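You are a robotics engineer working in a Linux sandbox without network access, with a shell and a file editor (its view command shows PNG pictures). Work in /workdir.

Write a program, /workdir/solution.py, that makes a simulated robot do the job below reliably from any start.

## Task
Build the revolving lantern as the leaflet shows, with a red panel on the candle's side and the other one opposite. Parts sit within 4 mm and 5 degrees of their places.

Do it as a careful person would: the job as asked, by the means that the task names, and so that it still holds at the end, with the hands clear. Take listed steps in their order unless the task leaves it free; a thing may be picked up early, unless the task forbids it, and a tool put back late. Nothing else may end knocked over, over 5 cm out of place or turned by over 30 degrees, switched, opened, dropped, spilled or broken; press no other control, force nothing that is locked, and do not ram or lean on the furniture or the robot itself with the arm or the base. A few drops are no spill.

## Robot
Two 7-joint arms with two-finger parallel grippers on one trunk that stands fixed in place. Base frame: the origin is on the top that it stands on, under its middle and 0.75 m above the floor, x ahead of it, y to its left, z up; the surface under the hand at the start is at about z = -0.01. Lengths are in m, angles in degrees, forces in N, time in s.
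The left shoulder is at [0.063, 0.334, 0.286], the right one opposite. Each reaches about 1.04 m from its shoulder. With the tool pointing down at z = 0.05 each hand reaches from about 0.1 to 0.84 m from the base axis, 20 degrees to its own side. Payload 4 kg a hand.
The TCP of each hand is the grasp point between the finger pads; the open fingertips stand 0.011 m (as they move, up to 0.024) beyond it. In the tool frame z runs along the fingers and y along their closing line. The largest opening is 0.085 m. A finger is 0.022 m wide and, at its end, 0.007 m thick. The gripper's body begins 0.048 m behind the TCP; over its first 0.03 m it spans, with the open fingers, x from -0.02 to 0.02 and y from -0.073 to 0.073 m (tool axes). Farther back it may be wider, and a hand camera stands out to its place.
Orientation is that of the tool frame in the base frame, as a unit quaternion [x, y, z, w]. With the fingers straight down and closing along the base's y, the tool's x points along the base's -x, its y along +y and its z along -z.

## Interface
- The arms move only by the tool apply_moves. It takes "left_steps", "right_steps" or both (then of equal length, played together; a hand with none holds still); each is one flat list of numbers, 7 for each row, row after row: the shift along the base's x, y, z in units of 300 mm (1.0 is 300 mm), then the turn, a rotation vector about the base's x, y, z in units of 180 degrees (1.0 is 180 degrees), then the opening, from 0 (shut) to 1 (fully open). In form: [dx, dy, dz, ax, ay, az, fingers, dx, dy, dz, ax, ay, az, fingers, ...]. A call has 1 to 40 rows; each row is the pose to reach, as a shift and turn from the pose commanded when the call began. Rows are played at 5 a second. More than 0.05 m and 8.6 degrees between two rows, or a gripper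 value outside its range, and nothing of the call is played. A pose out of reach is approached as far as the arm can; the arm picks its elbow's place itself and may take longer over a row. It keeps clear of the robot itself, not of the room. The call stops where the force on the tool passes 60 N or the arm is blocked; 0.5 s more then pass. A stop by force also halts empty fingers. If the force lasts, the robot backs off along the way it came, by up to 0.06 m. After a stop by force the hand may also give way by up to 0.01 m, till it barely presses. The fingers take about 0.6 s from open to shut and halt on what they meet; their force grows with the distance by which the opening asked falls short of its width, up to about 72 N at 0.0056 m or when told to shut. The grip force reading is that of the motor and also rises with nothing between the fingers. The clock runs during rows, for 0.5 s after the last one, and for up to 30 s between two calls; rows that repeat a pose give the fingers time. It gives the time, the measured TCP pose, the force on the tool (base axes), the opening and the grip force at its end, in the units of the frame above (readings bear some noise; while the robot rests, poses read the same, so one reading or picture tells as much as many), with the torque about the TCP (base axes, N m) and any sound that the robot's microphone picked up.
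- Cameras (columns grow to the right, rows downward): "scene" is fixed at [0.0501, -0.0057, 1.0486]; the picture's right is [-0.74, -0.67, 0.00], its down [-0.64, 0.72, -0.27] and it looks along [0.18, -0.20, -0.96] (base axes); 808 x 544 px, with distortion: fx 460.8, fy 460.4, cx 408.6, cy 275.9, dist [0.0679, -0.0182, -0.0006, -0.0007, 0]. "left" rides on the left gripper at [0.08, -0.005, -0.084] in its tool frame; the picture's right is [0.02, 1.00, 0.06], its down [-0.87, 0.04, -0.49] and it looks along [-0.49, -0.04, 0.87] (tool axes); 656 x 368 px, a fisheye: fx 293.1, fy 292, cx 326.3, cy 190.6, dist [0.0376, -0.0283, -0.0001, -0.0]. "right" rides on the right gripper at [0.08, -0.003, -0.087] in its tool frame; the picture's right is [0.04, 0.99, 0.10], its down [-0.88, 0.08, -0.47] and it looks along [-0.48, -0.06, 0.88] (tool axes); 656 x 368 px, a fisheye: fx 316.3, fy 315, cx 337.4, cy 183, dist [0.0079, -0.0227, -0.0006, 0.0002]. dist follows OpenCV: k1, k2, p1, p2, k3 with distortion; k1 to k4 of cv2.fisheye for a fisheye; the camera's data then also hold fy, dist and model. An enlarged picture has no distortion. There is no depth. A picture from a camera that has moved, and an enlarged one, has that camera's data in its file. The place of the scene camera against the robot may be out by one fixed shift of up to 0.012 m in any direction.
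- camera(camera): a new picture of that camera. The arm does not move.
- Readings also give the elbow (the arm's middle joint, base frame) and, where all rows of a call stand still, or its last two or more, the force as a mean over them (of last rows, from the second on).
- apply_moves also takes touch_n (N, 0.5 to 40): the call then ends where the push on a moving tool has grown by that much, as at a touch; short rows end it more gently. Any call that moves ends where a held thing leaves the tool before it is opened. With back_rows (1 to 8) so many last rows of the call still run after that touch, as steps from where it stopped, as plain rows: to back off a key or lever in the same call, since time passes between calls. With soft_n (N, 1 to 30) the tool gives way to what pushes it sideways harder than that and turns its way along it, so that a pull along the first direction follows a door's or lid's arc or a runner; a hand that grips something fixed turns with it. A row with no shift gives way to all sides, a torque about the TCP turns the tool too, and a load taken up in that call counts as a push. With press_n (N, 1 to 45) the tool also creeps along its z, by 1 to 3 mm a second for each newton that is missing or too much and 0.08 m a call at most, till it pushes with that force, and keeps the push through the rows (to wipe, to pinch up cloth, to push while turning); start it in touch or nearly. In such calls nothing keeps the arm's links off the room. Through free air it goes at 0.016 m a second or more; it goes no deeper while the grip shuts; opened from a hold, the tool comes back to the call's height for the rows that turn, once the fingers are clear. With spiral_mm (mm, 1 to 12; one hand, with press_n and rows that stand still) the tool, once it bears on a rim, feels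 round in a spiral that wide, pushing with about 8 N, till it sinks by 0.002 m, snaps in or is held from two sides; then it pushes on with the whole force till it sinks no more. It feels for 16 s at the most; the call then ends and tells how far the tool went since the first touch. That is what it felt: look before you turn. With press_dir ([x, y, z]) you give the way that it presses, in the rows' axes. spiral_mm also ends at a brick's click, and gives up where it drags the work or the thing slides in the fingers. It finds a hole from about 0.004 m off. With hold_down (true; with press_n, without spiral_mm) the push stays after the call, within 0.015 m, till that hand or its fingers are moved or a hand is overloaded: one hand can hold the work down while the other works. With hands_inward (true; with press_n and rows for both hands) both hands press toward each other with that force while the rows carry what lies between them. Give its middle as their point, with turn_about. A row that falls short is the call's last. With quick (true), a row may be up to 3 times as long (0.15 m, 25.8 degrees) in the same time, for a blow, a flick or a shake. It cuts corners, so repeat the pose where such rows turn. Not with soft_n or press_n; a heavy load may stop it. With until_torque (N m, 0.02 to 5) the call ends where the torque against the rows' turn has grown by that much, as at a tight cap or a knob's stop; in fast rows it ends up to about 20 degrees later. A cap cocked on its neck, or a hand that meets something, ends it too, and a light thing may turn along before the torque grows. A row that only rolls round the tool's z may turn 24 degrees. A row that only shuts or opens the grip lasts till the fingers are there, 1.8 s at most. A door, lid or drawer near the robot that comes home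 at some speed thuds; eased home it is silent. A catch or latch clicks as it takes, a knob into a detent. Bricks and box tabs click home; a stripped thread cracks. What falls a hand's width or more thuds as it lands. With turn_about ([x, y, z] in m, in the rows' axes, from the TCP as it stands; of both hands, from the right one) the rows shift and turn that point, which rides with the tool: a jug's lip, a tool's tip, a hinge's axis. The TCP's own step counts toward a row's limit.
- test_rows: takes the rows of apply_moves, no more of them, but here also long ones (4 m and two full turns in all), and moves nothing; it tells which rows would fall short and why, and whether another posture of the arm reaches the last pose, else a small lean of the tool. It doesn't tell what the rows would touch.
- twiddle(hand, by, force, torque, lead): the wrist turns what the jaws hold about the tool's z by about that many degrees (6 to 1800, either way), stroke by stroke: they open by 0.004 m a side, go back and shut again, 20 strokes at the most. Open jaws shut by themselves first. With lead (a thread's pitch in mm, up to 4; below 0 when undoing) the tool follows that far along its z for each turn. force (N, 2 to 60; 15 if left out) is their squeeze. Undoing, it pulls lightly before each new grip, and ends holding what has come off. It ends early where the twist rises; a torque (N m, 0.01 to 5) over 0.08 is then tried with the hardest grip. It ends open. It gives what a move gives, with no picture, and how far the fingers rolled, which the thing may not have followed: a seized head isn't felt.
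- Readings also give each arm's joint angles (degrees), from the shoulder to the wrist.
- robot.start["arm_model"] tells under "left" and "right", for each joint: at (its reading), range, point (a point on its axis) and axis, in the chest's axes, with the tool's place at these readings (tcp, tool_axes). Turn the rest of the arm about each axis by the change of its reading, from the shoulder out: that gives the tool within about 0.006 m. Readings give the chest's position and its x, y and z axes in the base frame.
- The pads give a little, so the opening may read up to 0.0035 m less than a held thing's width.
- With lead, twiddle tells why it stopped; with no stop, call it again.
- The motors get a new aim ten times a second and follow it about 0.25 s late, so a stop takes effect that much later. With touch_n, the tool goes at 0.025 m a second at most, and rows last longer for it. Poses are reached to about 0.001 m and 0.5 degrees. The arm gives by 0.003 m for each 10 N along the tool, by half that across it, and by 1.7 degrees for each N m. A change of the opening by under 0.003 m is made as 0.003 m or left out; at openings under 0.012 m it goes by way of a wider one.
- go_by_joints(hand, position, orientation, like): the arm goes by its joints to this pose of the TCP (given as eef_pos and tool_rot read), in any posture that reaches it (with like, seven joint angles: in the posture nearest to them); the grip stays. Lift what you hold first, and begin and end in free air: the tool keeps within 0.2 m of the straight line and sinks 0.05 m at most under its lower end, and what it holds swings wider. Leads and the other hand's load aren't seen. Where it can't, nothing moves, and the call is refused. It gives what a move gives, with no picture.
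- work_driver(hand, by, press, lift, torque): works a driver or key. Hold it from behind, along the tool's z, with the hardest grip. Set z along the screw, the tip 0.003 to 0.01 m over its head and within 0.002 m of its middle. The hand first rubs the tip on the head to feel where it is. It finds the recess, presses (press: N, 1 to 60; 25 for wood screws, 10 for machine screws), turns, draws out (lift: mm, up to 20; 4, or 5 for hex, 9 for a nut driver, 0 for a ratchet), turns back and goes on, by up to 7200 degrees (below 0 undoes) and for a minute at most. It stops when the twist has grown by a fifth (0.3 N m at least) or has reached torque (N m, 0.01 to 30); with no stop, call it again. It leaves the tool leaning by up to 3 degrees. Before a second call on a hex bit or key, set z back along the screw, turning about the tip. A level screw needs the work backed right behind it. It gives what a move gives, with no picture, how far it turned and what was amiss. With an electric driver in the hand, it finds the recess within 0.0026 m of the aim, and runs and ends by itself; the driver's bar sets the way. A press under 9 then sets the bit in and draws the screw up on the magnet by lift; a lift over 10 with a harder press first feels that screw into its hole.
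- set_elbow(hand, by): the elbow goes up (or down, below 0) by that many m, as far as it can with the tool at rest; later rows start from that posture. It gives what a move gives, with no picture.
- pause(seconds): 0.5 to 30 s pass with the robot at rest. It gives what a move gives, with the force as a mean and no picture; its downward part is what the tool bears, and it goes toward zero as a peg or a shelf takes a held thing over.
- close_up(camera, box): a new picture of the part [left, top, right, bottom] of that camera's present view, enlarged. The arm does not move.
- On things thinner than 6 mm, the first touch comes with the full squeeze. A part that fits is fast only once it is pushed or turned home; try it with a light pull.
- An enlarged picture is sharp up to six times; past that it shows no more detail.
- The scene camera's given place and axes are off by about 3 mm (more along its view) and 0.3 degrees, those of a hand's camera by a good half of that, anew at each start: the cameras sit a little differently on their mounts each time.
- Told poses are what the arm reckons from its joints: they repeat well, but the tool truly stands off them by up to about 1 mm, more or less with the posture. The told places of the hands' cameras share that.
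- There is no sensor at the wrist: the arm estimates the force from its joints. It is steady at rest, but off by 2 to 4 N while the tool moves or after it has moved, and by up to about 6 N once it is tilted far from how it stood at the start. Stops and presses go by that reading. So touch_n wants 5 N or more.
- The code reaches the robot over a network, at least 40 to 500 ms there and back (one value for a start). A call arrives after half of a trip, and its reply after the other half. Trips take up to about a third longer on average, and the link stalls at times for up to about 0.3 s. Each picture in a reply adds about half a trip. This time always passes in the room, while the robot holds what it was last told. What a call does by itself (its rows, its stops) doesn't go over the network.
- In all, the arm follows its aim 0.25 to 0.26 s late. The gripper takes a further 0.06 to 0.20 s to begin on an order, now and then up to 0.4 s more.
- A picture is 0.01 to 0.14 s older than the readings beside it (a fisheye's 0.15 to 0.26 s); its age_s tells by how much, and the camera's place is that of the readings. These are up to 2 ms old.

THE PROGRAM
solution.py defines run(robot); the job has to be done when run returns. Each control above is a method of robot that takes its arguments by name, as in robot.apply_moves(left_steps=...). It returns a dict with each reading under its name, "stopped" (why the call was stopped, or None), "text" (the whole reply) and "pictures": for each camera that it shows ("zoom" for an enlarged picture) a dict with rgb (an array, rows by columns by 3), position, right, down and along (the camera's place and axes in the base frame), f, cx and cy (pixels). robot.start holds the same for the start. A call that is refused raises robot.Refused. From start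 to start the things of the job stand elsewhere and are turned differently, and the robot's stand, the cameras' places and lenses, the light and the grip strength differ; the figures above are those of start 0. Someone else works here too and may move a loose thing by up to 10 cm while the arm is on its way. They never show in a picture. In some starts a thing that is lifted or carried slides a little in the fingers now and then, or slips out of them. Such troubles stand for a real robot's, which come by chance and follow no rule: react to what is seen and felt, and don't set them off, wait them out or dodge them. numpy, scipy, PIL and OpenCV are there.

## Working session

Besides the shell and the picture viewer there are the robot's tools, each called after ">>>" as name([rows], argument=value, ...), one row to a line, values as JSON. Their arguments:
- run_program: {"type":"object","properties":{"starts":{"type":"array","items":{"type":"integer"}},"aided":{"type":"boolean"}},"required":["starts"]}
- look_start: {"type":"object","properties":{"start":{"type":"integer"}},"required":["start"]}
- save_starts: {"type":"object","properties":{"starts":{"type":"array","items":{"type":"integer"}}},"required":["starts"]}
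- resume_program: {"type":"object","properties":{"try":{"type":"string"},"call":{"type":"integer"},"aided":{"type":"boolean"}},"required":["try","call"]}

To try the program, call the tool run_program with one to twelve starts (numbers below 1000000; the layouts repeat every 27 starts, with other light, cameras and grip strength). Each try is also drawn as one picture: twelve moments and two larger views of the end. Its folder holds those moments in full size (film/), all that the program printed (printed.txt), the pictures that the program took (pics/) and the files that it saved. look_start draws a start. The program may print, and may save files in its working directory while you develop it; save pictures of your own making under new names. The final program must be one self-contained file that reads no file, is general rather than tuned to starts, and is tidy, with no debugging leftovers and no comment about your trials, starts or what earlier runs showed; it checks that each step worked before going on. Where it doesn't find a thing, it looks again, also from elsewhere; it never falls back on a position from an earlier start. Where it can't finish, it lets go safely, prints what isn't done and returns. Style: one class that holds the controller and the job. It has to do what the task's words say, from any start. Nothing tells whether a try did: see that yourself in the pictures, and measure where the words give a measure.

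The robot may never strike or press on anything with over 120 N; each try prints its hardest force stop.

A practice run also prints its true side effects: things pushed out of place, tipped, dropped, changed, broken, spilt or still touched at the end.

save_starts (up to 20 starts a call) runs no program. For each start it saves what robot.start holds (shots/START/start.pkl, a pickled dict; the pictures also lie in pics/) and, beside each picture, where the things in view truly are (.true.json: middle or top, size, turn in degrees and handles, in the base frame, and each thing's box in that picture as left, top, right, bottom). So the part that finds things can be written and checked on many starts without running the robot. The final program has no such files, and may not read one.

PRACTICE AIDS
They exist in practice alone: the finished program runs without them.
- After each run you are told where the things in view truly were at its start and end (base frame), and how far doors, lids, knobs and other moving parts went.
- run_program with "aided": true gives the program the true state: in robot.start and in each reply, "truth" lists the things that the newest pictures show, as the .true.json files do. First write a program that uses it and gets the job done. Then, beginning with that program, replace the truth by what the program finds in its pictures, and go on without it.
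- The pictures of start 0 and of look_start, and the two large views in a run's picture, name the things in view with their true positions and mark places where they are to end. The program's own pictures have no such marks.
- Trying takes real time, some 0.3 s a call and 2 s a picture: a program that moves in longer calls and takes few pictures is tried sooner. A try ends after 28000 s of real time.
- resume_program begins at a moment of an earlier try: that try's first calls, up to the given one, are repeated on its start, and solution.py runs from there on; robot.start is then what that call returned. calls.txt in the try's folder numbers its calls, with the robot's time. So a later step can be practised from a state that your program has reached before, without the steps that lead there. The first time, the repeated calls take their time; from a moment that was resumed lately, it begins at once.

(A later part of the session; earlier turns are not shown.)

```bash
cd /workdir && ls runs | tail -5 && cat dev/e_job.py
```

```text
014_start5
014_start6
015_start1
015_start4
015_start9
# ---------------------------------------------------------------- the job

FREE_AIR = 0.2          # over the table, above every part
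SURVEY = ((0.23, 0.42), (0.23, 0.14), (0.23, -0.14), (0.23, -0.42))
SECOND_SURVEY = tuple((x, y) for y in (-0.66, -0.4, -0.13, 0.13, 0.4, 0.62) for x in (0.1, 0.4))
LOOSE_TURNS = {"base": 90, "post rack": 180, "panel rack": 180, "crown": 90, "drum": 0, "candle": 0}
GOOD_SHARE = 0.45       # of a model's edge points, for a thing to count as seen


class LanternBuilder:
    """Controls the two arms and builds the lantern.

    `things` tells for each name its kind, its holder (None for the table, a hand, or another
    thing) and its pose in that holder's frame. A step that did not work raises RuntimeError.
    """

    def __init__(self, robot):
        self.robot = robot
        self.readings = dict(robot.start)
        self.aim = {hand: self.tool(hand) for hand in HANDS}
        self.opening = {hand: FULL_OPENING for hand in HANDS}
        self.lens = {hand: robot.start["pictures"][hand] for hand in HANDS}
        self.told_mount = {hand: inverse(self.aim[hand]) @ camera_pose(self.lens[hand]) for hand in HANDS}
        self.mount = dict(self.told_mount)
        self.rest = {hand: shift(0.28, 0.62 * side, 0.36) @ turn("z", np.pi) @ DOWN for hand, side in SIDES.items()}
        self.size = 1.0
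        self.table = -0.006
        self.things = {}

    # ---- what is known

    def tool(self, hand):
        pose = shift(*self.readings[f"{hand}_eef_pos"])
        pose[:3, :3] = Rotation.from_quat(self.readings[f"{hand}_tool_rot"]).as_matrix()
        return pose

    def width(self, hand):
        return max(self.readings[f"{hand}_gripper_width"], 0.0)

    def note(self, name, kind, holder, pose):
        self.things[name] = SimpleNamespace(kind=kind, holder=holder, pose=pose)

    def held_by(self, holder):
        return [name for name, thing in self.things.items() if thing.holder == holder]

    def where(self, name):
        if name is None or name in HANDS:
            return self.aim.get(name, np.eye(4))
        return self.where(self.things[name].holder) @ self.things[name].pose

    def model(self, kind):
        return scaled(MODELS[kind], self.size)

    def whole(self, name):
        """The model of a thing with all that stands in it."""
        model = self.model(self.things[name].kind)
        for part in map(self.things.get, self.held_by(name)):
            model = joined(model, self.model(part.kind), part.pose)
        return model

    def seat(self, x, y, z, yaw=0.0):
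        """A pose given in the models' millimetres, turned about the holder's middle."""
        return turn("z", yaw) @ shift(*np.array([x, y, z]) * MM * self.size)

    def bodies(self, *but):
        """The solids of all things but the named ones and what these hold."""
        return [(self.model(thing.kind)["solids"], self.where(name)) for name, thing in self.things.items()
                if name not in but and thing.holder not in but]

    def screens(self, hand, *but):
        """All that may stand in the way of a hand's camera."""
        return [(finger_solids(self.width(hand)), self.aim[hand]), *self.bodies(*but)]

    def load(self, hand):
        """The corners of what the hand holds, in the tool frame."""
        return np.vstack([np.zeros((0, 3)), *(apply(self.things[name].pose, bounds(self.whole(name)))
                                              for name in self.held_by(hand))])

    # ---- planning

    def way_out(self, tool, load, *but):
        """The poses that lift fingers and load into free air: straight up, and then away from an arm's column if one is near."""
        lowest = apply(tool, np.vstack([load, (0, 0, fingertips(0))]))[:, 2].min()
        free = shift(z=max(0.0, self.table + FREE_AIR - lowest)) @ tool
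        away = min(((tool[:3, 3] - shoulder) * (1, 1, 0) for shoulder in SHOULDERS.values()), key=np.linalg.norm)
        if np.linalg.norm(away) > 0.145:
            return [free]
        heights = np.arange(self.table + FREE_AIR, self.table, -0.01)
        bodies = [(solids * (1, 1, 1, 1, 1, 1, 1) + (0, 0, 0, 0.11, 0.11, 0, 0), pose) for solids, pose in self.bodies(*HANDS, *but)]
        top = next((z for z in heights if clearance(np.array([[*tool[:2, 3], z, 0.02]]), bodies) < 0), self.table + 0.02)
        return [shift(z=max(0.0, top - lowest)) @ tool, shift(*(0.15 * unit(away) - away)) @ free]

    def raised(self, hand, tool):
        return self.way_out(tool, self.load(hand))[-1]

    def obstacles(self, *but):
        return [*self.bodies(*but), STAND, (np.array([box(2, 2, -1, 0)]), shift(z=self.table))]

    def cost(self, hand, tools, opening, obstacles, other_arm=None):
        """How awkward these tool poses are for the arm; infinite if it can't take one of them."""
        total = sum(strain(hand, tool) for tool in tools)
        if np.isinf(total):
            return total
        if other_arm is None:
            other_arm = arm_balls(OTHER[hand], self.rest[OTHER[hand]], FULL_OPENING)
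        for tool in tools:
            balls = arm_balls(hand, tool, opening)
            room = min(clearance(balls, obstacles), gap(balls, other_arm) - 0.015)
            total += 8 * ramp(room, 0.025, 0) ** 2 + 30 * max(0.0, -clearance(balls, [BACK])) if room > 0 else np.inf
        return total / len(tools)

    def best_turn(self, hand, name, pose, grip):
        """Of the turns in which a part at this pose looks the same, the easiest for this grip: (cost, turn)."""
        kind, obstacles = self.things[name].kind, self.obstacles(name)
        handling, load = HANDLING[kind], apply(inverse(grip), bounds(self.model(kind)))
        options = []
        for angle in np.arange(handling.symmetry) * 2 * np.pi / handling.symmetry:
            low = pose @ turn("z", angle) @ grip
            tools = [low, shift(z=0.03) @ low, *self.way_out(low, load, name)]
            options.append((self.cost(hand, tools, self.loose_opening(kind), obstacles), angle))
        cost, angle = min(options)
        return cost, turn("z", angle)

    def loose_opening(self, kind):
        return HANDLING[kind].width * self.size + 0.016

    def plan_grips(self, name, goal):
        """The ways to take a part and set it down at the goal, the easiest first: (cost, hand, grip)."""
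        kind, plans = self.things[name].kind, []
        for hand, (cost, grip) in itertools.product(HANDS, grips(kind, self.size)):
            taking, spin = self.best_turn(hand, name, self.where(name), grip)
            if np.isfinite(taking):
                plans.append((cost + taking + self.best_turn(hand, name, goal, grip)[0], hand, spin @ grip))
        plans = sorted((plan for plan in plans if np.isfinite(plan[0])), key=lambda plan: plan[0])
        if not plans:
            raise RuntimeError(f"no hand can carry the {name} to its place")
        return plans

    # ---- moving

    def play(self, hand, steps, **options):
        """Plays rows of shifts (m) and turns (rad); gives why the call was stopped, if it was."""
        steps = np.array(steps, float)
        rows = np.c_[steps[:, :3] / 0.3, steps[:, 3:] / np.pi, np.full(len(steps), self.opening[hand] / FULL_OPENING)]
        self.readings.update(self.robot.apply_moves(**{f"{hand}_steps": rows.ravel().tolist()}, **options))
        return self.readings["stopped"]

    def is_at(self, hand, pose):
        miss = step_between(pose, self.tool(hand))
        return np.linalg.norm(miss[:3]) < 5 * MM and np.linalg.norm(miss[3:]) < 2 * DEG

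    def move(self, hand, goal, stride=0.03, **options):
        """Goes straight to a pose; tells whether it got there."""
        start = self.aim[hand]
        step = step_between(start, goal)
        length, angle = np.linalg.norm(step[:3]), np.linalg.norm(step[3:])
        if length < 0.1 * MM and angle < 0.05 * DEG:
            return True
        count = min(40, int(np.ceil(max(length / stride, angle / (6 * DEG)))))
        stopped = self.play(hand, np.outer(np.arange(1, count + 1) / count, step), **options)
        way = (self.tool(hand)[:3, 3] - start[:3, 3]) @ step[:3] / max(length, MM) ** 2 if stopped else 1
        reached = nudged(start, step * np.clip(way, 0, 1))
        self.aim[hand] = reached if self.is_at(hand, reached) else self.tool(hand)
        return not stopped and self.is_at(hand, goal)

    def feel_down(self, hand, goal, stride=4 * MM):
        """Sinks toward a pose until something is met; gives the height that is left."""
        self.move(hand, goal, stride, touch_n=8)
        return self.tool(hand)[2, 3] - goal[2, 3]

    def set_fingers(self, hand, opening):
        if opening != self.opening[hand]:
            self.opening[hand] = opening
            self.play(hand, np.zeros((3, 6)))

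    def check_load(self, hand):
        for name in self.held_by(hand):
            width = HANDLING[self.things[name].kind].width * self.size
            if not max(MM, width - 4 * MM) < self.width(hand) < width + 2.5 * MM:
                self.note(name, self.things[name].kind, None, self.where(name))
                raise RuntimeError(f"the {name} slipped out of the {hand} hand")

    def go(self, hand, goal, stride=0.03):
        """A straight move that has to arrive, with its load."""
        arrived = self.move(hand, goal, stride)
        self.check_load(hand)
        if not arrived:
            raise RuntimeError(f"the {hand} hand did not get where it was sent")

    def swing(self, hand, goal):
        """Goes to a pose by the joints, or straight where the arm finds no such way."""
        try:
            self.readings.update(self.robot.go_by_joints(
                hand=hand, position=goal[:3, 3].tolist(), orientation=Rotation.from_matrix(goal[:3, :3]).as_quat().tolist(),
                like=(posture(hand, goal) * JOINT_SIGNS[hand] / DEG).tolist()))
            self.aim[hand] = goal if self.is_at(hand, goal) else self.tool(hand)
            self.check_load(hand)
        except self.robot.Refused as reason:
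            print(f"going straight instead: {reason}")
        self.go(hand, goal)

    def route_cost(self, hand, route):
        """How near the arm and its load come to the stand, the leaflet and the other arm, going by the joints."""
        other_arm = arm_balls(OTHER[hand], self.aim[OTHER[hand]], self.width(OTHER[hand]))
        load, worst = self.load(hand), 0.0
        for start, end in zip(route, route[1:]):
            for joints in np.linspace(posture(hand, start), posture(hand, end), 12):
                tool = links(hand, joints)[2]
                balls = np.vstack([arm_balls(hand, tool, self.width(hand)), np.c_[apply(tool, load), np.zeros(len(load))]])
                worst = max(worst, 0.03 - min(clearance(balls, [STAND, BACK, *self.bodies(hand)]), gap(balls, other_arm)))
        return worst + 0.003 * len(route)

    def travel(self, hand, goal, alone=True):
        """Goes up into free air and across to above the goal; the other arm first makes room."""
        if alone:
            self.park(OTHER[hand])
        for pose in self.way_out(self.aim[hand], self.load(hand)):
            self.go(hand, pose)
        start, end = self.aim[hand], self.raised(hand, goal)
        if self.is_at(hand, end):
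            return self.go(hand, end)
        routes = [[start, end]]
        halfway = links(hand, (posture(hand, start) + posture(hand, end)) / 2)[2]
        outward = (halfway[:3, 3] - SHOULDERS[hand]) * (1, 1, 0)
        for detour in ((0, 0, 0.08), 0.28 * unit(outward) - outward + (0, 0, 0.04), (0.1, 0, 0.04)):
            if np.isfinite(strain(hand, shift(*detour) @ halfway)):
                routes.append([start, shift(*detour) @ halfway, end])
        for pose in min(routes, key=lambda route: self.route_cost(hand, route))[1:]:
            self.swing(hand, pose)

    def park(self, hand):
        if not self.is_at(hand, self.raised(hand, self.rest[hand])):
            self.travel(hand, self.rest[hand], alone=False)

    # ---- looking

    def snap(self, hand, points):
        """An enlarged picture that takes in these points, as far as the camera sees them."""
        lens = self.lens[hand]
        frame = np.array(lens["rgb"].shape[1::-1])
        pixels = np.clip(fisheye_pixels(lens, self.aim[hand] @ self.mount[hand], points), 0, frame)
        middle, half = (pixels.min(0) + pixels.max(0)) / 2, np.maximum(np.ptp(pixels, axis=0) / 2 + 16, 55)
        corners = np.clip([middle - half, middle + half], 0, frame)
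        self.readings.update(self.robot.pause(seconds=0.5))
        picture = self.robot.close_up(camera=hand, box=[int(value) for value in corners.ravel()])["pictures"]["zoom"]
        tool = camera_pose(picture) @ inverse(self.told_mount[hand])
        return {**make_view(picture, tool @ self.mount[hand]), "hand": hand, "tool": tool,
                "fingers": (finger_solids(self.width(hand)), tool)}

    def snap_things(self, hand, *names):
        return self.snap(hand, np.vstack([apply(self.where(name), self.whole(name)["edges"][:, :3]) for name in names]))

    def calibrate(self, hand):
        """Finds where the camera truly sits on the hand, from the open finger pads."""
        self.set_fingers(hand, FULL_OPENING)
        view = self.snap(hand, apply(self.aim[hand], bounds(PADS)))
        tool = view["tool"]
        poses = [tool @ shift(-depth, 0, depth) for depth in (0, 2 * MM, -2 * MM)]
        pads, _, share = match(view, PADS, poses, [], [2 * MM] * 3 + [0] * 4, 5 * MM,
                               np.array([(0.7, 0, 0.7), (0, 1, 0)]) @ tool[:3, :3].T)
        if share > 0.6:
            self.mount[hand] = inverse(pads) @ tool @ self.mount[hand]
        return share > 0.6

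    def viewpoint(self, sights, distances):
        """Picks a hand and one of the sights, poses whose z points at the eye; gives the tool pose for each distance."""
        options, obstacles = [], self.obstacles(*HANDS)
        for hand, (rank, sight) in itertools.product(HANDS, enumerate(sights)):
            eye = shift(*self.mount[hand][:3, 3]) @ SIGHT_LINE
            tools = [self.raised(hand, sight @ DOWN @ shift(z=-distance) @ inverse(eye)) for distance in distances]
            way = np.abs(posture(hand, tools[0]) - posture(hand, self.aim[hand])).max()
            idle = self.is_at(hand, self.rest[hand])
            options.append((self.cost(hand, tools, self.width(hand), obstacles) + 0.1 * way + 0.2 * idle + 0.01 * rank,
                            hand, tools))
        cost, hand, tools = min(options, key=lambda option: option[0])
        return (hand, tools) if np.isfinite(cost) else (None, [])

    def overview(self, x, y):
        """A wide picture of the table round a spot, in a list; the list is empty if no hand gets there."""
        spot = shift(x, y, self.table)
        for distance, rolls, slants in ((0.58, (90, -90), (0,)), (0.52, (90, -90, 70, -70, 110, -110), (0, 10)),
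                                        (0.45, range(0, 360, 30), (0, 20, -20))):
< truncated lines 289-369 >
...es[-1] - pose[:3, 3]) / size])
        solution, misfit = np.linalg.lstsq(np.vstack(rows), np.concatenate(eyes), rcond=None)[:2]
        if misfit.sum() > (3 * MM) ** 2:
            raise RuntimeError("the two pictures of the base do not agree")
        self.table, self.size = solution[2:]
        self.things["base"].pose = shift(*solution[:3]) @ turn("z", heading(pose))

    def read_post_rack(self):
        """Tells the spindle from the posts; they are numbered from the robot's left to its right."""
        view, = self.inspect("post rack", (22, -22, 10, -10), (0.36,))
        if not self.locate("post rack", [view]):
            raise RuntimeError("the post rack is not where it was")
        rack = self.where("post rack")
        seats = sorted(self.rack_seats("post rack"), key=lambda seat: -(rack @ seat)[1, 3])
        spread = [MM, MM, 0, DEG, DEG, 4 * DEG, 0]
        likeness = {kind: np.array([fit(view, self.model(kind), rack @ seat, self.screens(view["hand"]), spread)[2]
                                    for seat in seats]) for kind in ("post", "spindle")}
        self.note("spindle", "spindle", "post rack", seats.pop(np.argmax(likeness["spindle"] - likeness["post"])))
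        for number, seat in enumerate(seats, 1):
            self.note(f"post {number}", "post", "post rack", seat)

    def read_panel_rack(self):
        """Tells the two red panels from the two yellow ones."""
        view, = self.inspect("panel rack", (30, -30, 20, -20), (0.36,))
        seats = self.rack_seats("panel rack")
        for number, seat in enumerate(seats, 1):
            self.note(f"panel {number}", "panel", "panel rack", seat)
        seen, screens = self.locate("panel rack", [view]), self.screens(view["hand"])
        poses = [self.where("panel rack") @ self.things.pop(name).pose for name in self.held_by("panel rack")]
        paper = np.array(list(itertools.product((-36, -31, -26, 26, 31, 36), (-2, 2), range(20, 94, 4)))) * MM * self.size
        greens = []
        for pose in poses:
            points = apply(pose, paper)
            pixels = project(view, points[in_sight(points, view["camera"][:3, 3], screens)])
            column, row = np.rint(pixels[in_frame(view, pixels)]).astype(int).T
            if not seen or len(row) < 10:
                raise RuntimeError("the panels are not in view")
            greens.append(np.median(view["image"][row, column, 1] / (view["image"][row, column, 0] + 1)))
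        for rank, index in enumerate(np.argsort(greens)):
            self.note(f"{'red' if rank < 2 else 'yellow'} panel {rank % 2 + 1}", "panel", "panel rack", seats[index])

    def survey(self):
        for hand in HANDS:
            self.park(hand)
            self.calibrate(hand)
        views = [view for spot in SURVEY for view in self.overview(*spot)]
        for name, examine in (("base", self.measure_base), ("panel rack", self.read_panel_rack),
                              ("post rack", self.read_post_rack), ("crown", None), ("drum", None), ("candle", None)):
            self.search(name, views)
            if examine:
                self.persist(examine, lambda: self.search(name))

    def fit_held(self, view, name):
        """Updates how a part sits in the fingers, where it may have slid or swung."""
        hand, tool, thing = view["hand"], view["tool"], self.things[name]
        pads, expected = tool @ shift(z=0.012), tool @ thing.pose
        lever = np.eye(7)
        lever[:3, :3] = lever[3:6, 3:6] = tool[:3, :3]
        lever[:3, 3:6] = np.cross(tool[:3, :3].T, expected[:3, 3] - pads[:3, 3]).T
        wobble = (3 if thing.kind == "crown" else 0.6) * DEG
        spread = lever @ np.diag(np.array([2 * MM, 0.7 * MM, 3 * MM, wobble, 3 * DEG, wobble, 0.005]) ** 2) @ lever.T
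        poses = [pads @ turn("y", angle * DEG) @ inverse(pads) @ expected for angle in (0, 3, -3, 6, -6, 10, -10)]
        pose, _, share = match(view, self.model(thing.kind), poses, self.screens(hand, name), spread, 0.012,
                               tool[:3, [0, 2]].T)
        if share > GOOD_SHARE:
            thing.pose = inverse(tool) @ pose
        return share > GOOD_SHARE

    def fit_seated(self, view, name):
        """The pose of a part that should stand in its holder, or None if it isn't seen there."""
        kind = self.things[name].kind
        spread = [MM, MM, MM, DEG, DEG, 3 * DEG * (HANDLING[kind].symmetry <= 4), 0.004]
        pose, _, share = match(view, self.model(kind), [self.where(name)], self.screens(view["hand"], name), spread, 3 * MM)
        return pose if share > GOOD_SHARE else None

    def vantage(self, hand, name, goal):
        """The nearest pose in free air over the goal from which fingers and load leave a thing in view."""
        above, lens, options = self.raised(hand, goal), self.lens[hand], []
        model, obstacles = self.whole(name), self.obstacles(hand)
        for x, y in itertools.product((0, 0.07, -0.07, 0.14, -0.14, 0.21, -0.21), repeat=2):
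            tool = shift(x, y) @ above
            camera = tool @ self.mount[hand]
            points, _ = visible_edges(model, self.where(name), camera[:3, 3])
            screens = [(finger_solids(self.width(hand)), tool),
                       *((self.whole(part)["solids"], tool @ self.things[part].pose) for part in self.held_by(hand))]
            pixels = fisheye_pixels(lens, camera, points)
            seen = in_sight(points, camera[:3, 3], screens) & in_frame({"image": lens["rgb"]}, pixels)
            options.append((np.hypot(x, y) - min(seen.mean(), 0.55), tool))
        for _, tool in sorted(options, key=lambda option: option[0]):
            if np.isfinite(self.cost(hand, [tool], self.width(hand), obstacles)):
                return tool
        return above

    def approach(self, hand, name, goal, hover):
        """Brings the hand to `hover` over goal(), a tool pose that depends on the named thing and on the load.

        Both are looked at from free air and again from close by; gives the last picture.
        """
        self.travel(hand, self.vantage(hand, name, goal()))
        for radius in (0.015, 0.003):
            view = self.snap_things(hand, name, *self.held_by(hand))
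            for part in self.held_by(hand):
                self.fit_held(view, part)
            if not self.refit(view, name, radius):
                self.search(name)
                raise RuntimeError(f"the {name} was not where it had been")
            for pose in self.way_out(shift(z=hover) @ goal(), self.load(hand))[::-1] if radius > 0.01 else ():
                self.go(hand, pose)
            self.go(hand, shift(z=hover) @ goal())
        return view

    # ---- taking and setting down

    def grasp(self, hand, name, grip):
        """Shuts the fingers on a part where it stands."""
        thing = self.things[name]
        top = bounds(self.model(thing.kind))[:, 2].max() - HANDLING[thing.kind].pad_end * self.size
        self.set_fingers(hand, self.loose_opening(thing.kind))
        view = self.approach(hand, thing.holder or name, lambda: self.where(name) @ grip, top + 0.015)
        pose = self.fit_seated(view, name) if thing.holder else None
        pose = self.where(name) if pose is None else pose
        self.go(hand, shift(z=top + 0.008) @ pose @ grip)
        if self.feel_down(hand, pose @ grip) > 2 * MM:
            raise RuntimeError(f"the fingers met something on the way to the {name}")
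        self.set_fingers(hand, 0.0)
        if abs(self.width(hand) - HANDLING[thing.kind].width * self.size) > 2 * MM:
            raise RuntimeError(f"the fingers did not shut on the {name} as they should")
        self.note(name, thing.kind, hand, inverse(self.aim[hand]) @ pose)

    def rack_follows(self, hand, seat):
        """Lifts the gripped part a little and tells whether the post rack comes along; if so, sets it back."""
        low, rack, lift = self.aim[hand], self.where("post rack"), 0.01
        self.go(hand, shift(z=lift) @ low, 3 * MM)
        view = self.snap_things(hand, "post rack")
        poses = [rack, *(shift(z=lift) @ rack @ seat @ turn("y", angle * DEG) @ inverse(seat) for angle in (0, 1.3, -1.3, 2.6, -2.6))]
        fits = [fit(view, self.whole("post rack"), pose, self.screens(hand, "post rack"),
                    [2 * MM, 2 * MM, 2 * MM, DEG, DEG, 2 * DEG, 0], reach=8) for pose in poses]
        pose = max(fits, key=lambda result: result[2])[0]
        follows = (pose @ seat - rack @ seat)[2, 3] > 0.4 * lift
        if follows:
            self.feel_down(hand, low, 2 * MM)
        return follows

    def plan_bracing(self, name, plans):
        """Picks a grip on a tight part, and a pose in which the other hand's shut fingers bear on the rack beside it."""
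        rack, x = self.where("post rack"), self.things[name].pose[0, 3] / (MM * self.size)
        spots = [rack @ self.seat(at, 0, DECK) for at in (x - 75, x + 75) if abs(at) < 110]
        obstacles, options = self.obstacles("post rack") + [(self.whole(part)["solids"], self.where(part))
                                                            for part in self.held_by("post rack")], []
        for cost, hand, grip in plans:
            puller = np.vstack([arm_balls(hand, shift(z=up) @ self.where(name) @ grip, 0.035) for up in (0, 0.05, 0.1)])
            for spot, yaw, tilt in itertools.product(spots, range(0, 360, 30), (35, -35, 45, -45)):
                brace = (spot @ turn("z", yaw * DEG) @ DOWN @ turn("y", tilt * DEG)
                         @ shift(np.sign(tilt) * 9 * MM, 0, 1.5 * MM - fingertips(0)))
                tools = [brace @ shift(z=-back) for back in (0, 0.1, 0.24)]
                options.append((cost + self.cost(OTHER[hand], tools, 0, obstacles, puller), hand, grip, brace))
        cost, hand, grip, brace = min(options, key=lambda option: option[0])
        if np.isinf(cost):
            raise RuntimeError("the two hands find no room at the post rack")
        return hand, grip, brace

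    def draw_out(self, hand, name, brace):
        """Draws a tight part out of the rack with a steady pull, while the other hand holds the rack down."""
        helper, start = OTHER[hand], self.tool(hand)[2, 3]
        self.set_fingers(helper, 0.0)
        self.travel(helper, brace @ shift(z=-0.24), alone=False)
        standoff = self.aim[helper]
        try:
            self.go(helper, shift(z=0.012) @ brace)
            if abs(self.feel_down(helper, shift(z=-0.008) @ brace, 2 * MM) - 0.008) > 0.006:
                raise RuntimeError("the helping hand missed the post rack")
            self.play(helper, np.zeros((8, 6)), press_n=30, press_dir=[0, 0, -1], hold_down=True)
            self.aim[helper] = self.tool(helper)
            pull = float(np.clip(0.4 * self.readings[f"{hand}_gripper_force"], 8, 18))
            for _ in range(90):
                self.play(hand, np.zeros((40, 6)), press_n=pull, press_dir=[0, 0, 1])
                self.aim[hand] = self.tool(hand)
                self.check_load(hand)
                if self.aim[hand][2, 3] > start + 0.03:
                    return
            raise RuntimeError(f"the {name} does not come out of the rack")
        finally:
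            self.move(helper, shift(z=0.012) @ self.aim[helper], 4 * MM)
            self.move(helper, standoff)
            self.park(helper)

    def take(self, name, goal):
        """Picks a part up so that it can be set down at the goal; gives the hand that holds it."""
        source, plans = self.things[name], self.plan_grips(name, goal)
        _, hand, grip = plans[0]
        self.grasp(hand, name, grip)
        if source.holder == "post rack" and self.rack_follows(hand, source.pose):
            self.set_fingers(hand, self.loose_opening(source.kind))
            self.things[name] = source
            hand, grip, brace = self.plan_bracing(name, plans)
            self.grasp(hand, name, grip)
            self.draw_out(hand, name, brace)
        self.go(hand, shift(z=0.025) @ self.aim[hand], 6 * MM)
        return hand

    def insert(self, hand, name, holder, seat):
        """Lowers the held part into its seat, lets go, and checks that it sits there."""
        thing = self.things[name]
        entry = HANDLING[thing.kind].entry * self.size
        cost, spin = self.best_turn(hand, name, self.where(holder) @ seat, inverse(thing.pose))

        def goal():
            return self.where(holder) @ seat @ spin @ inverse(thing.pose)

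        self.approach(hand, holder, goal, entry + 0.01)
        left = self.feel_down(hand, shift(z=-0.7 * MM) @ goal(), 2.5 * MM)
        if left > 3.5 * MM:
            raise RuntimeError(f"the {name} stopped {left / MM:.0f} mm short of its seat")
        self.set_fingers(hand, self.loose_opening(thing.kind))
        self.note(name, thing.kind, holder, seat)
        self.go(hand, shift(z=0.06) @ self.aim[hand], 0.015)
        view = self.snap_things(hand, holder)
        self.refit(view, holder, 0.004)
        self.fit_seated(view, name)

    def persist(self, action, remedy, tries=4):
        """Does an action; where it did not work, applies the remedy and does it again."""
        for attempt in range(1, tries + 1):
            try:
                return action()
            except RuntimeError as trouble:
                if attempt == tries:
                    raise
                print(f"{trouble}; trying again")
                remedy()

    def build_in(self, name, seat):
        def carry():
            holder = self.things[name].holder
            hand = holder if holder in HANDS else self.take(name, self.where("base") @ seat)
            self.insert(hand, name, "base", seat)

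        def remedy():
            for hand in HANDS:
                if not self.held_by(hand) and self.opening[hand] == 0:
                    self.set_fingers(hand, self.width(hand) + 0.016)

        self.persist(carry, remedy)

    def steps(self):
        """The leaflet's steps, as pairs of a part and its seat on the base."""
        yield "candle", self.seat(CUP, 0, DECK)
        yield "spindle", self.seat(0, 0, DECK)
        yield "drum", self.seat(0, 0, DECK + 36)
        corners = sorted((self.seat(i * CORNER, j * CORNER, DECK) for i, j in QUADRANTS),
                         key=lambda seat: np.linalg.norm((self.where("base") @ seat)[:3, 3] - SHOULDERS["right"]))
        for number, seat in enumerate(corners, 1):
            yield f"post {number}", seat
        sides = {"yellow panel 1": 0, "yellow panel 2": 180, "red panel 1": -90, "red panel 2": 90}
        for name in sorted(sides, key=lambda name: -np.linalg.norm(self.where(name)[:3, 3] - SHOULDERS["right"])):
            yield name, self.seat(0, CORNER, DECK, sides[name] * DEG)
        yield "crown", self.seat(0, 0, DECK + 110)

    def run(self):
        self.survey()
        for name, seat in self.steps():
            self.build_in(name, seat)
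        for hand in HANDS:
            self.park(hand)


def run(robot):
    LanternBuilder(robot).run()
```

```bash
cd /workdir && cat dev/a_geom.py dev/b_models.py
```

```text
"""Builds the revolving lantern: spindle and candle, drum, posts, panels, crown.

Every part has a small model of edges and solids. The hand cameras find a part by its colour,
and fitting the model's edges to an enlarged picture gives its pose, on the table or in the hand.
"""
import itertools
from types import SimpleNamespace

import cv2
import numpy as np
from scipy.spatial.transform import Rotation

MM = 0.001
DEG = np.pi / 180
HANDS = ("left", "right")
OTHER = {"left": "right", "right": "left"}
QUADRANTS = ((1, 1), (-1, 1), (-1, -1), (1, -1))


# ---------------------------------------------------------------- poses (4 x 4 matrices)

def shift(x=0.0, y=0.0, z=0.0):
    pose = np.eye(4)
    pose[:3, 3] = x, y, z
    return pose


def turn(axis, angle):
    """A turn about the axis "x", "y" or "z"."""
    i, j = {"x": (1, 2), "y": (2, 0), "z": (0, 1)}[axis]
    pose = np.eye(4)
    pose[i, i] = pose[j, j] = np.cos(angle)
    pose[j, i] = np.sin(angle)
    pose[i, j] = -pose[j, i]
    return pose


def inverse(pose):
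    back = np.eye(4)
    back[:3, :3] = pose[:3, :3].T
    back[:3, 3] = -pose[:3, 3] @ pose[:3, :3]
    return back


def apply(pose, points):
    return np.asarray(points) @ pose[:3, :3].T + pose[:3, 3]


def nudged(pose, step):
    """The pose shifted by step[:3] and turned about its own origin by step[3:], in base axes."""
    moved = pose.copy()
    moved[:3, :3] = Rotation.from_rotvec(step[3:]).as_matrix() @ pose[:3, :3]
    moved[:3, 3] += step[:3]
    return moved


def step_between(start, end):
    spin = Rotation.from_matrix(end[:3, :3] @ start[:3, :3].T).as_rotvec()
    return np.r_[end[:3, 3] - start[:3, 3], spin]


def heading(pose):
    return np.arctan2(pose[1, 0], pose[0, 0])


def lean(pose):
    """The angle between the pose's z and the z of the frame that it is given in."""
    return np.arccos(np.clip(pose[2, 2], -1, 1))


def unit(vectors):
    return vectors / np.maximum(np.linalg.norm(vectors, axis=-1, keepdims=True), 1e-12)


def ramp(value, zero, one):
    return np.clip((value - zero) / (one - zero), 0, 1)


# ---------------------------------------------------------------- models of the parts (mm)
# An edge point is (x, y, z, its direction, radius); with a radius it stands for the outline of a
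# rod round that line. A solid is (its middle, its half sizes, 1 for an upright cylinder or 0 for a box).
# A probe is (x, y, z, the colour to be seen there).

TABLE, WARM, RED, GOLD, WHITE = range(5)
CORNER = 56.1       # the posts' places, from the middle of the base
CUP = 21            # the candle cup's place along the base's x
DECK = 28           # the height of the base and of the post rack


def line(start, end, pitch=3.0, radius=0.0):
    start, end = np.array(start, float), np.array(end, float)
    count = max(2, int(np.linalg.norm(end - start) / pitch))
    places = start + (end - start) * (np.arange(count)[:, None] + 0.75) / (count + 0.5)
    return np.c_[places, np.tile([*unit(end - start), radius], (count, 1))]


def rectangle(half_x, half_y, z, x=0, y=0, pitch=3.0):
    corners = [(x + i * half_x, y + j * half_y, z) for i, j in QUADRANTS]
    return np.vstack([line(corners[k - 1], corners[k], pitch) for k in range(4)])


def uprights(half_x, half_y, low, high, pitch=3.0):
    return np.vstack([line((i * half_x, j * half_y, low), (i * half_x, j * half_y, high), pitch) for i, j in QUADRANTS])


def circle(radius, z, x=0, pitch=1.5, rounding=0.0):
    angle = np.linspace(0, 2 * np.pi, int(2 * np.pi * radius / pitch), endpoint=False)
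    cos, sin, one = np.cos(angle), np.sin(angle), np.ones_like(angle)
    return np.c_[x + (radius - rounding) * cos, (radius - rounding) * sin, (z - rounding) * one,
                 sin, -cos, 0 * one, rounding * one]


def rod(radius, low, high, pitch=1.5):
    return np.vstack([line((0, 0, low), (0, 0, high), pitch, side * radius) for side in (1, -1)])


def box(half_x, half_y, low, high, x=0, y=0):
    return [x, y, (low + high) / 2, half_x, half_y, (high - low) / 2, 0]


def cylinder(radius, low, high, x=0, y=0):
    return [x, y, (low + high) / 2, radius, radius, (high - low) / 2, 1]


def probes(colour, *edges):
    points = np.vstack(edges)[:, :3]
    return np.c_[points, np.full(len(points), colour)]


def scaled(model, factor):
    return {"edges": model["edges"] * (factor, factor, factor, 1, 1, 1, factor),
            "solids": model["solids"] * (*[factor] * 6, 1), "probes": model["probes"] * (factor, factor, factor, 1)}


def make_model(edges, solids, colours=()):
    return scaled({"edges": np.vstack(edges), "solids": np.array(solids, float).reshape(-1, 7),
                   "probes": np.vstack([np.zeros((0, 4)), *colours])}, MM)


def joined(model, other, pose):
    """The model together with another one that stands on it, turned by whole right angles."""
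    edges, solids = other["edges"].copy(), other["solids"].copy()
    edges[:, :3], edges[:, 3:6] = apply(pose, edges[:, :3]), edges[:, 3:6] @ pose[:3, :3].T
    solids[:, :3], solids[:, 3:6] = apply(pose, solids[:, :3]), solids[:, 3:6] @ np.abs(pose[:3, :3].T)
    return {**model, "edges": np.vstack([model["edges"], edges]), "solids": np.vstack([model["solids"], solids])}


def bounds(model):
    """The eight corners of the box round a model."""
    middles, halves = model["solids"][:, :3], model["solids"][:, 3:6]
    return np.array(list(itertools.product(*zip((middles - halves).min(0), (middles + halves).max(0)))))


MODELS = {
    "base": make_model(
        [rectangle(75, 75, DECK), rectangle(75, 75, 0, pitch=8), circle(5.5, DECK),
         circle(10.4, DECK + 10, CUP), circle(7.45, DECK + 8.7, CUP),
         *(rectangle(5.8, 5.8, DECK, i * CORNER, j * CORNER, 2.5) for i, j in QUADRANTS)],
        [box(75, 75, 0, DECK), cylinder(10.4, DECK, DECK + 8.7, CUP)],
        [probes(RED, rectangle(68, 68, DECK, pitch=30), rectangle(36, 36, DECK, pitch=24)),
         probes(TABLE, rectangle(92, 92, DECK / 2, pitch=36))]),
    "post rack": make_model(
        [rectangle(125, 30, DECK, pitch=2), rectangle(125, 30, 0, pitch=6)],
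        [box(125, 30, 0, DECK)],
        [probes(WARM, rectangle(118, 23, DECK, pitch=22)), probes(TABLE, rectangle(140, 45, DECK / 2, pitch=40)),
         probes(TABLE, *(line((x, -30, DECK), (x, 30, DECK), 10) for x in (-142, 142)))]),
    "panel rack": make_model(
        [rectangle(65, 80, 24, pitch=2), rectangle(65, 80, 0, pitch=6)],
        [box(65, 80, 0, 24)],
        [probes(WARM, rectangle(59, 73, 24, pitch=22)), probes(TABLE, rectangle(80, 95, 12, pitch=28))]),
    "candle": make_model(
        [rod(7, 1, 26, 1), circle(7, 0, pitch=1), circle(7, 28, pitch=1)],
        [cylinder(7, 0, 28), cylinder(0.7, 28, 32)],
        [probes(WHITE, circle(3.5, 28, pitch=2.7)), probes(TABLE, circle(15, 24, pitch=9), circle(26, 14, pitch=14))]),
    "spindle": make_model(
        [rod(8, 1, 18, 1), circle(8, 0, pitch=1), circle(8, 22, pitch=1, rounding=3), rod(2, 24, 64, 2),
         rod(5, -19, -1, 2)],
        [cylinder(5, -22, 0), cylinder(8, 0, 19), cylinder(5, 19, 22), cylinder(2, 22, 70)]),
    "drum": make_model(
        [circle(36, 0, pitch=2), circle(36, 32, pitch=3), rod(36, 2, 30, 3), rod(7, 37, 50, 1),
         circle(7, 54, pitch=1, rounding=3)],
        [cylinder(36, 0, 32), cylinder(7, 32, 51), cylinder(4, 51, 54)],
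        [probes(GOLD, circle(28, 33, pitch=10), circle(16, 33, pitch=10)), probes(TABLE, circle(54, 16, pitch=18))]),
    "post": make_model(
        [uprights(9, 9, 0, 110, 5), uprights(9, 2.4, 0, 104, 8), uprights(2.4, 9, 0, 104, 8),
         uprights(4, 4, 111, 119, 2), uprights(5.5, 5.5, -19, 0, 2), rectangle(2, 2, 125, pitch=1.2),
         *(line((9 * i, 9 * j, z), (x * i, y * j, z), 1.1)
           for i, j in QUADRANTS for x, y in ((9, 4.4), (4.4, 9)) for z in (0, 110))],
        [box(5.5, 5.5, -22, 0), box(9, 9, 0, 110), box(4, 4, 110, 119), box(2, 2, 119, 125)]),
    "panel": make_model(
        [rectangle(51, 1.8, 108), rectangle(51, 1.8, 0), uprights(51, 1.8, 0, 108),
         *(line((x, -1.2, z), (x, 1.2, z), 0.3) for x in (-51, 51) for z in (0, 108)),
         *(line((45 * i, 1.8 * j, 102), (x * i, 1.8 * j, z), 6) for i, j in QUADRANTS for x, z in ((0, 102), (45, 6)))],
        [box(51, 1.8, 0, 108)]),
    "crown": make_model(
        [rectangle(72, 72, 8), rectangle(72, 72, 0, pitch=6),
         *(rectangle(20, 20, 8, 26 * i, 26 * j, 4) for i, j in QUADRANTS),
         *(rectangle(5, 5, 8, i * CORNER, j * CORNER, 2.5) for i, j in QUADRANTS)],
        [*(box(72, half, 0, 8, y=at) for half, at in ((13, -59), (6, 0), (13, 59))),
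         *(box(half, 72, 0, 8, x=at) for half, at in ((13, -59), (6, 0), (13, 59))), cylinder(11, 8, 40)],
        [probes(RED, rectangle(59, 59, 8, pitch=20)),
         probes(TABLE, rectangle(84, 84, 4, pitch=40), *(rectangle(8, 8, 4, 28 * i, 28 * j, 16) for i, j in QUADRANTS))]),
}

# The light side faces of the fully open finger pads, in the tool frame.
PADS = make_model([*(line((11, side * y, -24), (11, side * y, 4), 1.5) for side in (1, -1) for y in (44, 49.1)),
                   *(line((11, side * 44.8, z), (11, side * 48.3, z), 0.3) for side in (1, -1) for z in (-26.5, 7.6))],
                  [box(11, 2.5, -26.5, 7.6, y=side * 46.55) for side in (1, -1)])

# How each kind of part is handled (mm): the width that is gripped, the height on the part down to
# which the pads reach, how far above its seat it first meets it, and in how many turns it looks the same.
HANDLING = {kind: SimpleNamespace(width=width * MM, pad_end=pad_end * MM, entry=entry * MM, symmetry=symmetry)
            for kind, (width, pad_end, entry, symmetry) in {
                "candle": (14, 13.5, 10, 24), "spindle": (4, 46, 22, 24), "drum": (14, 38.5, 40, 24),
                "post": (18, 86, 22, 4), "panel": (3.6, 84, 125, 2), "crown": (22, 13, 15, 4)}.items()}
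```

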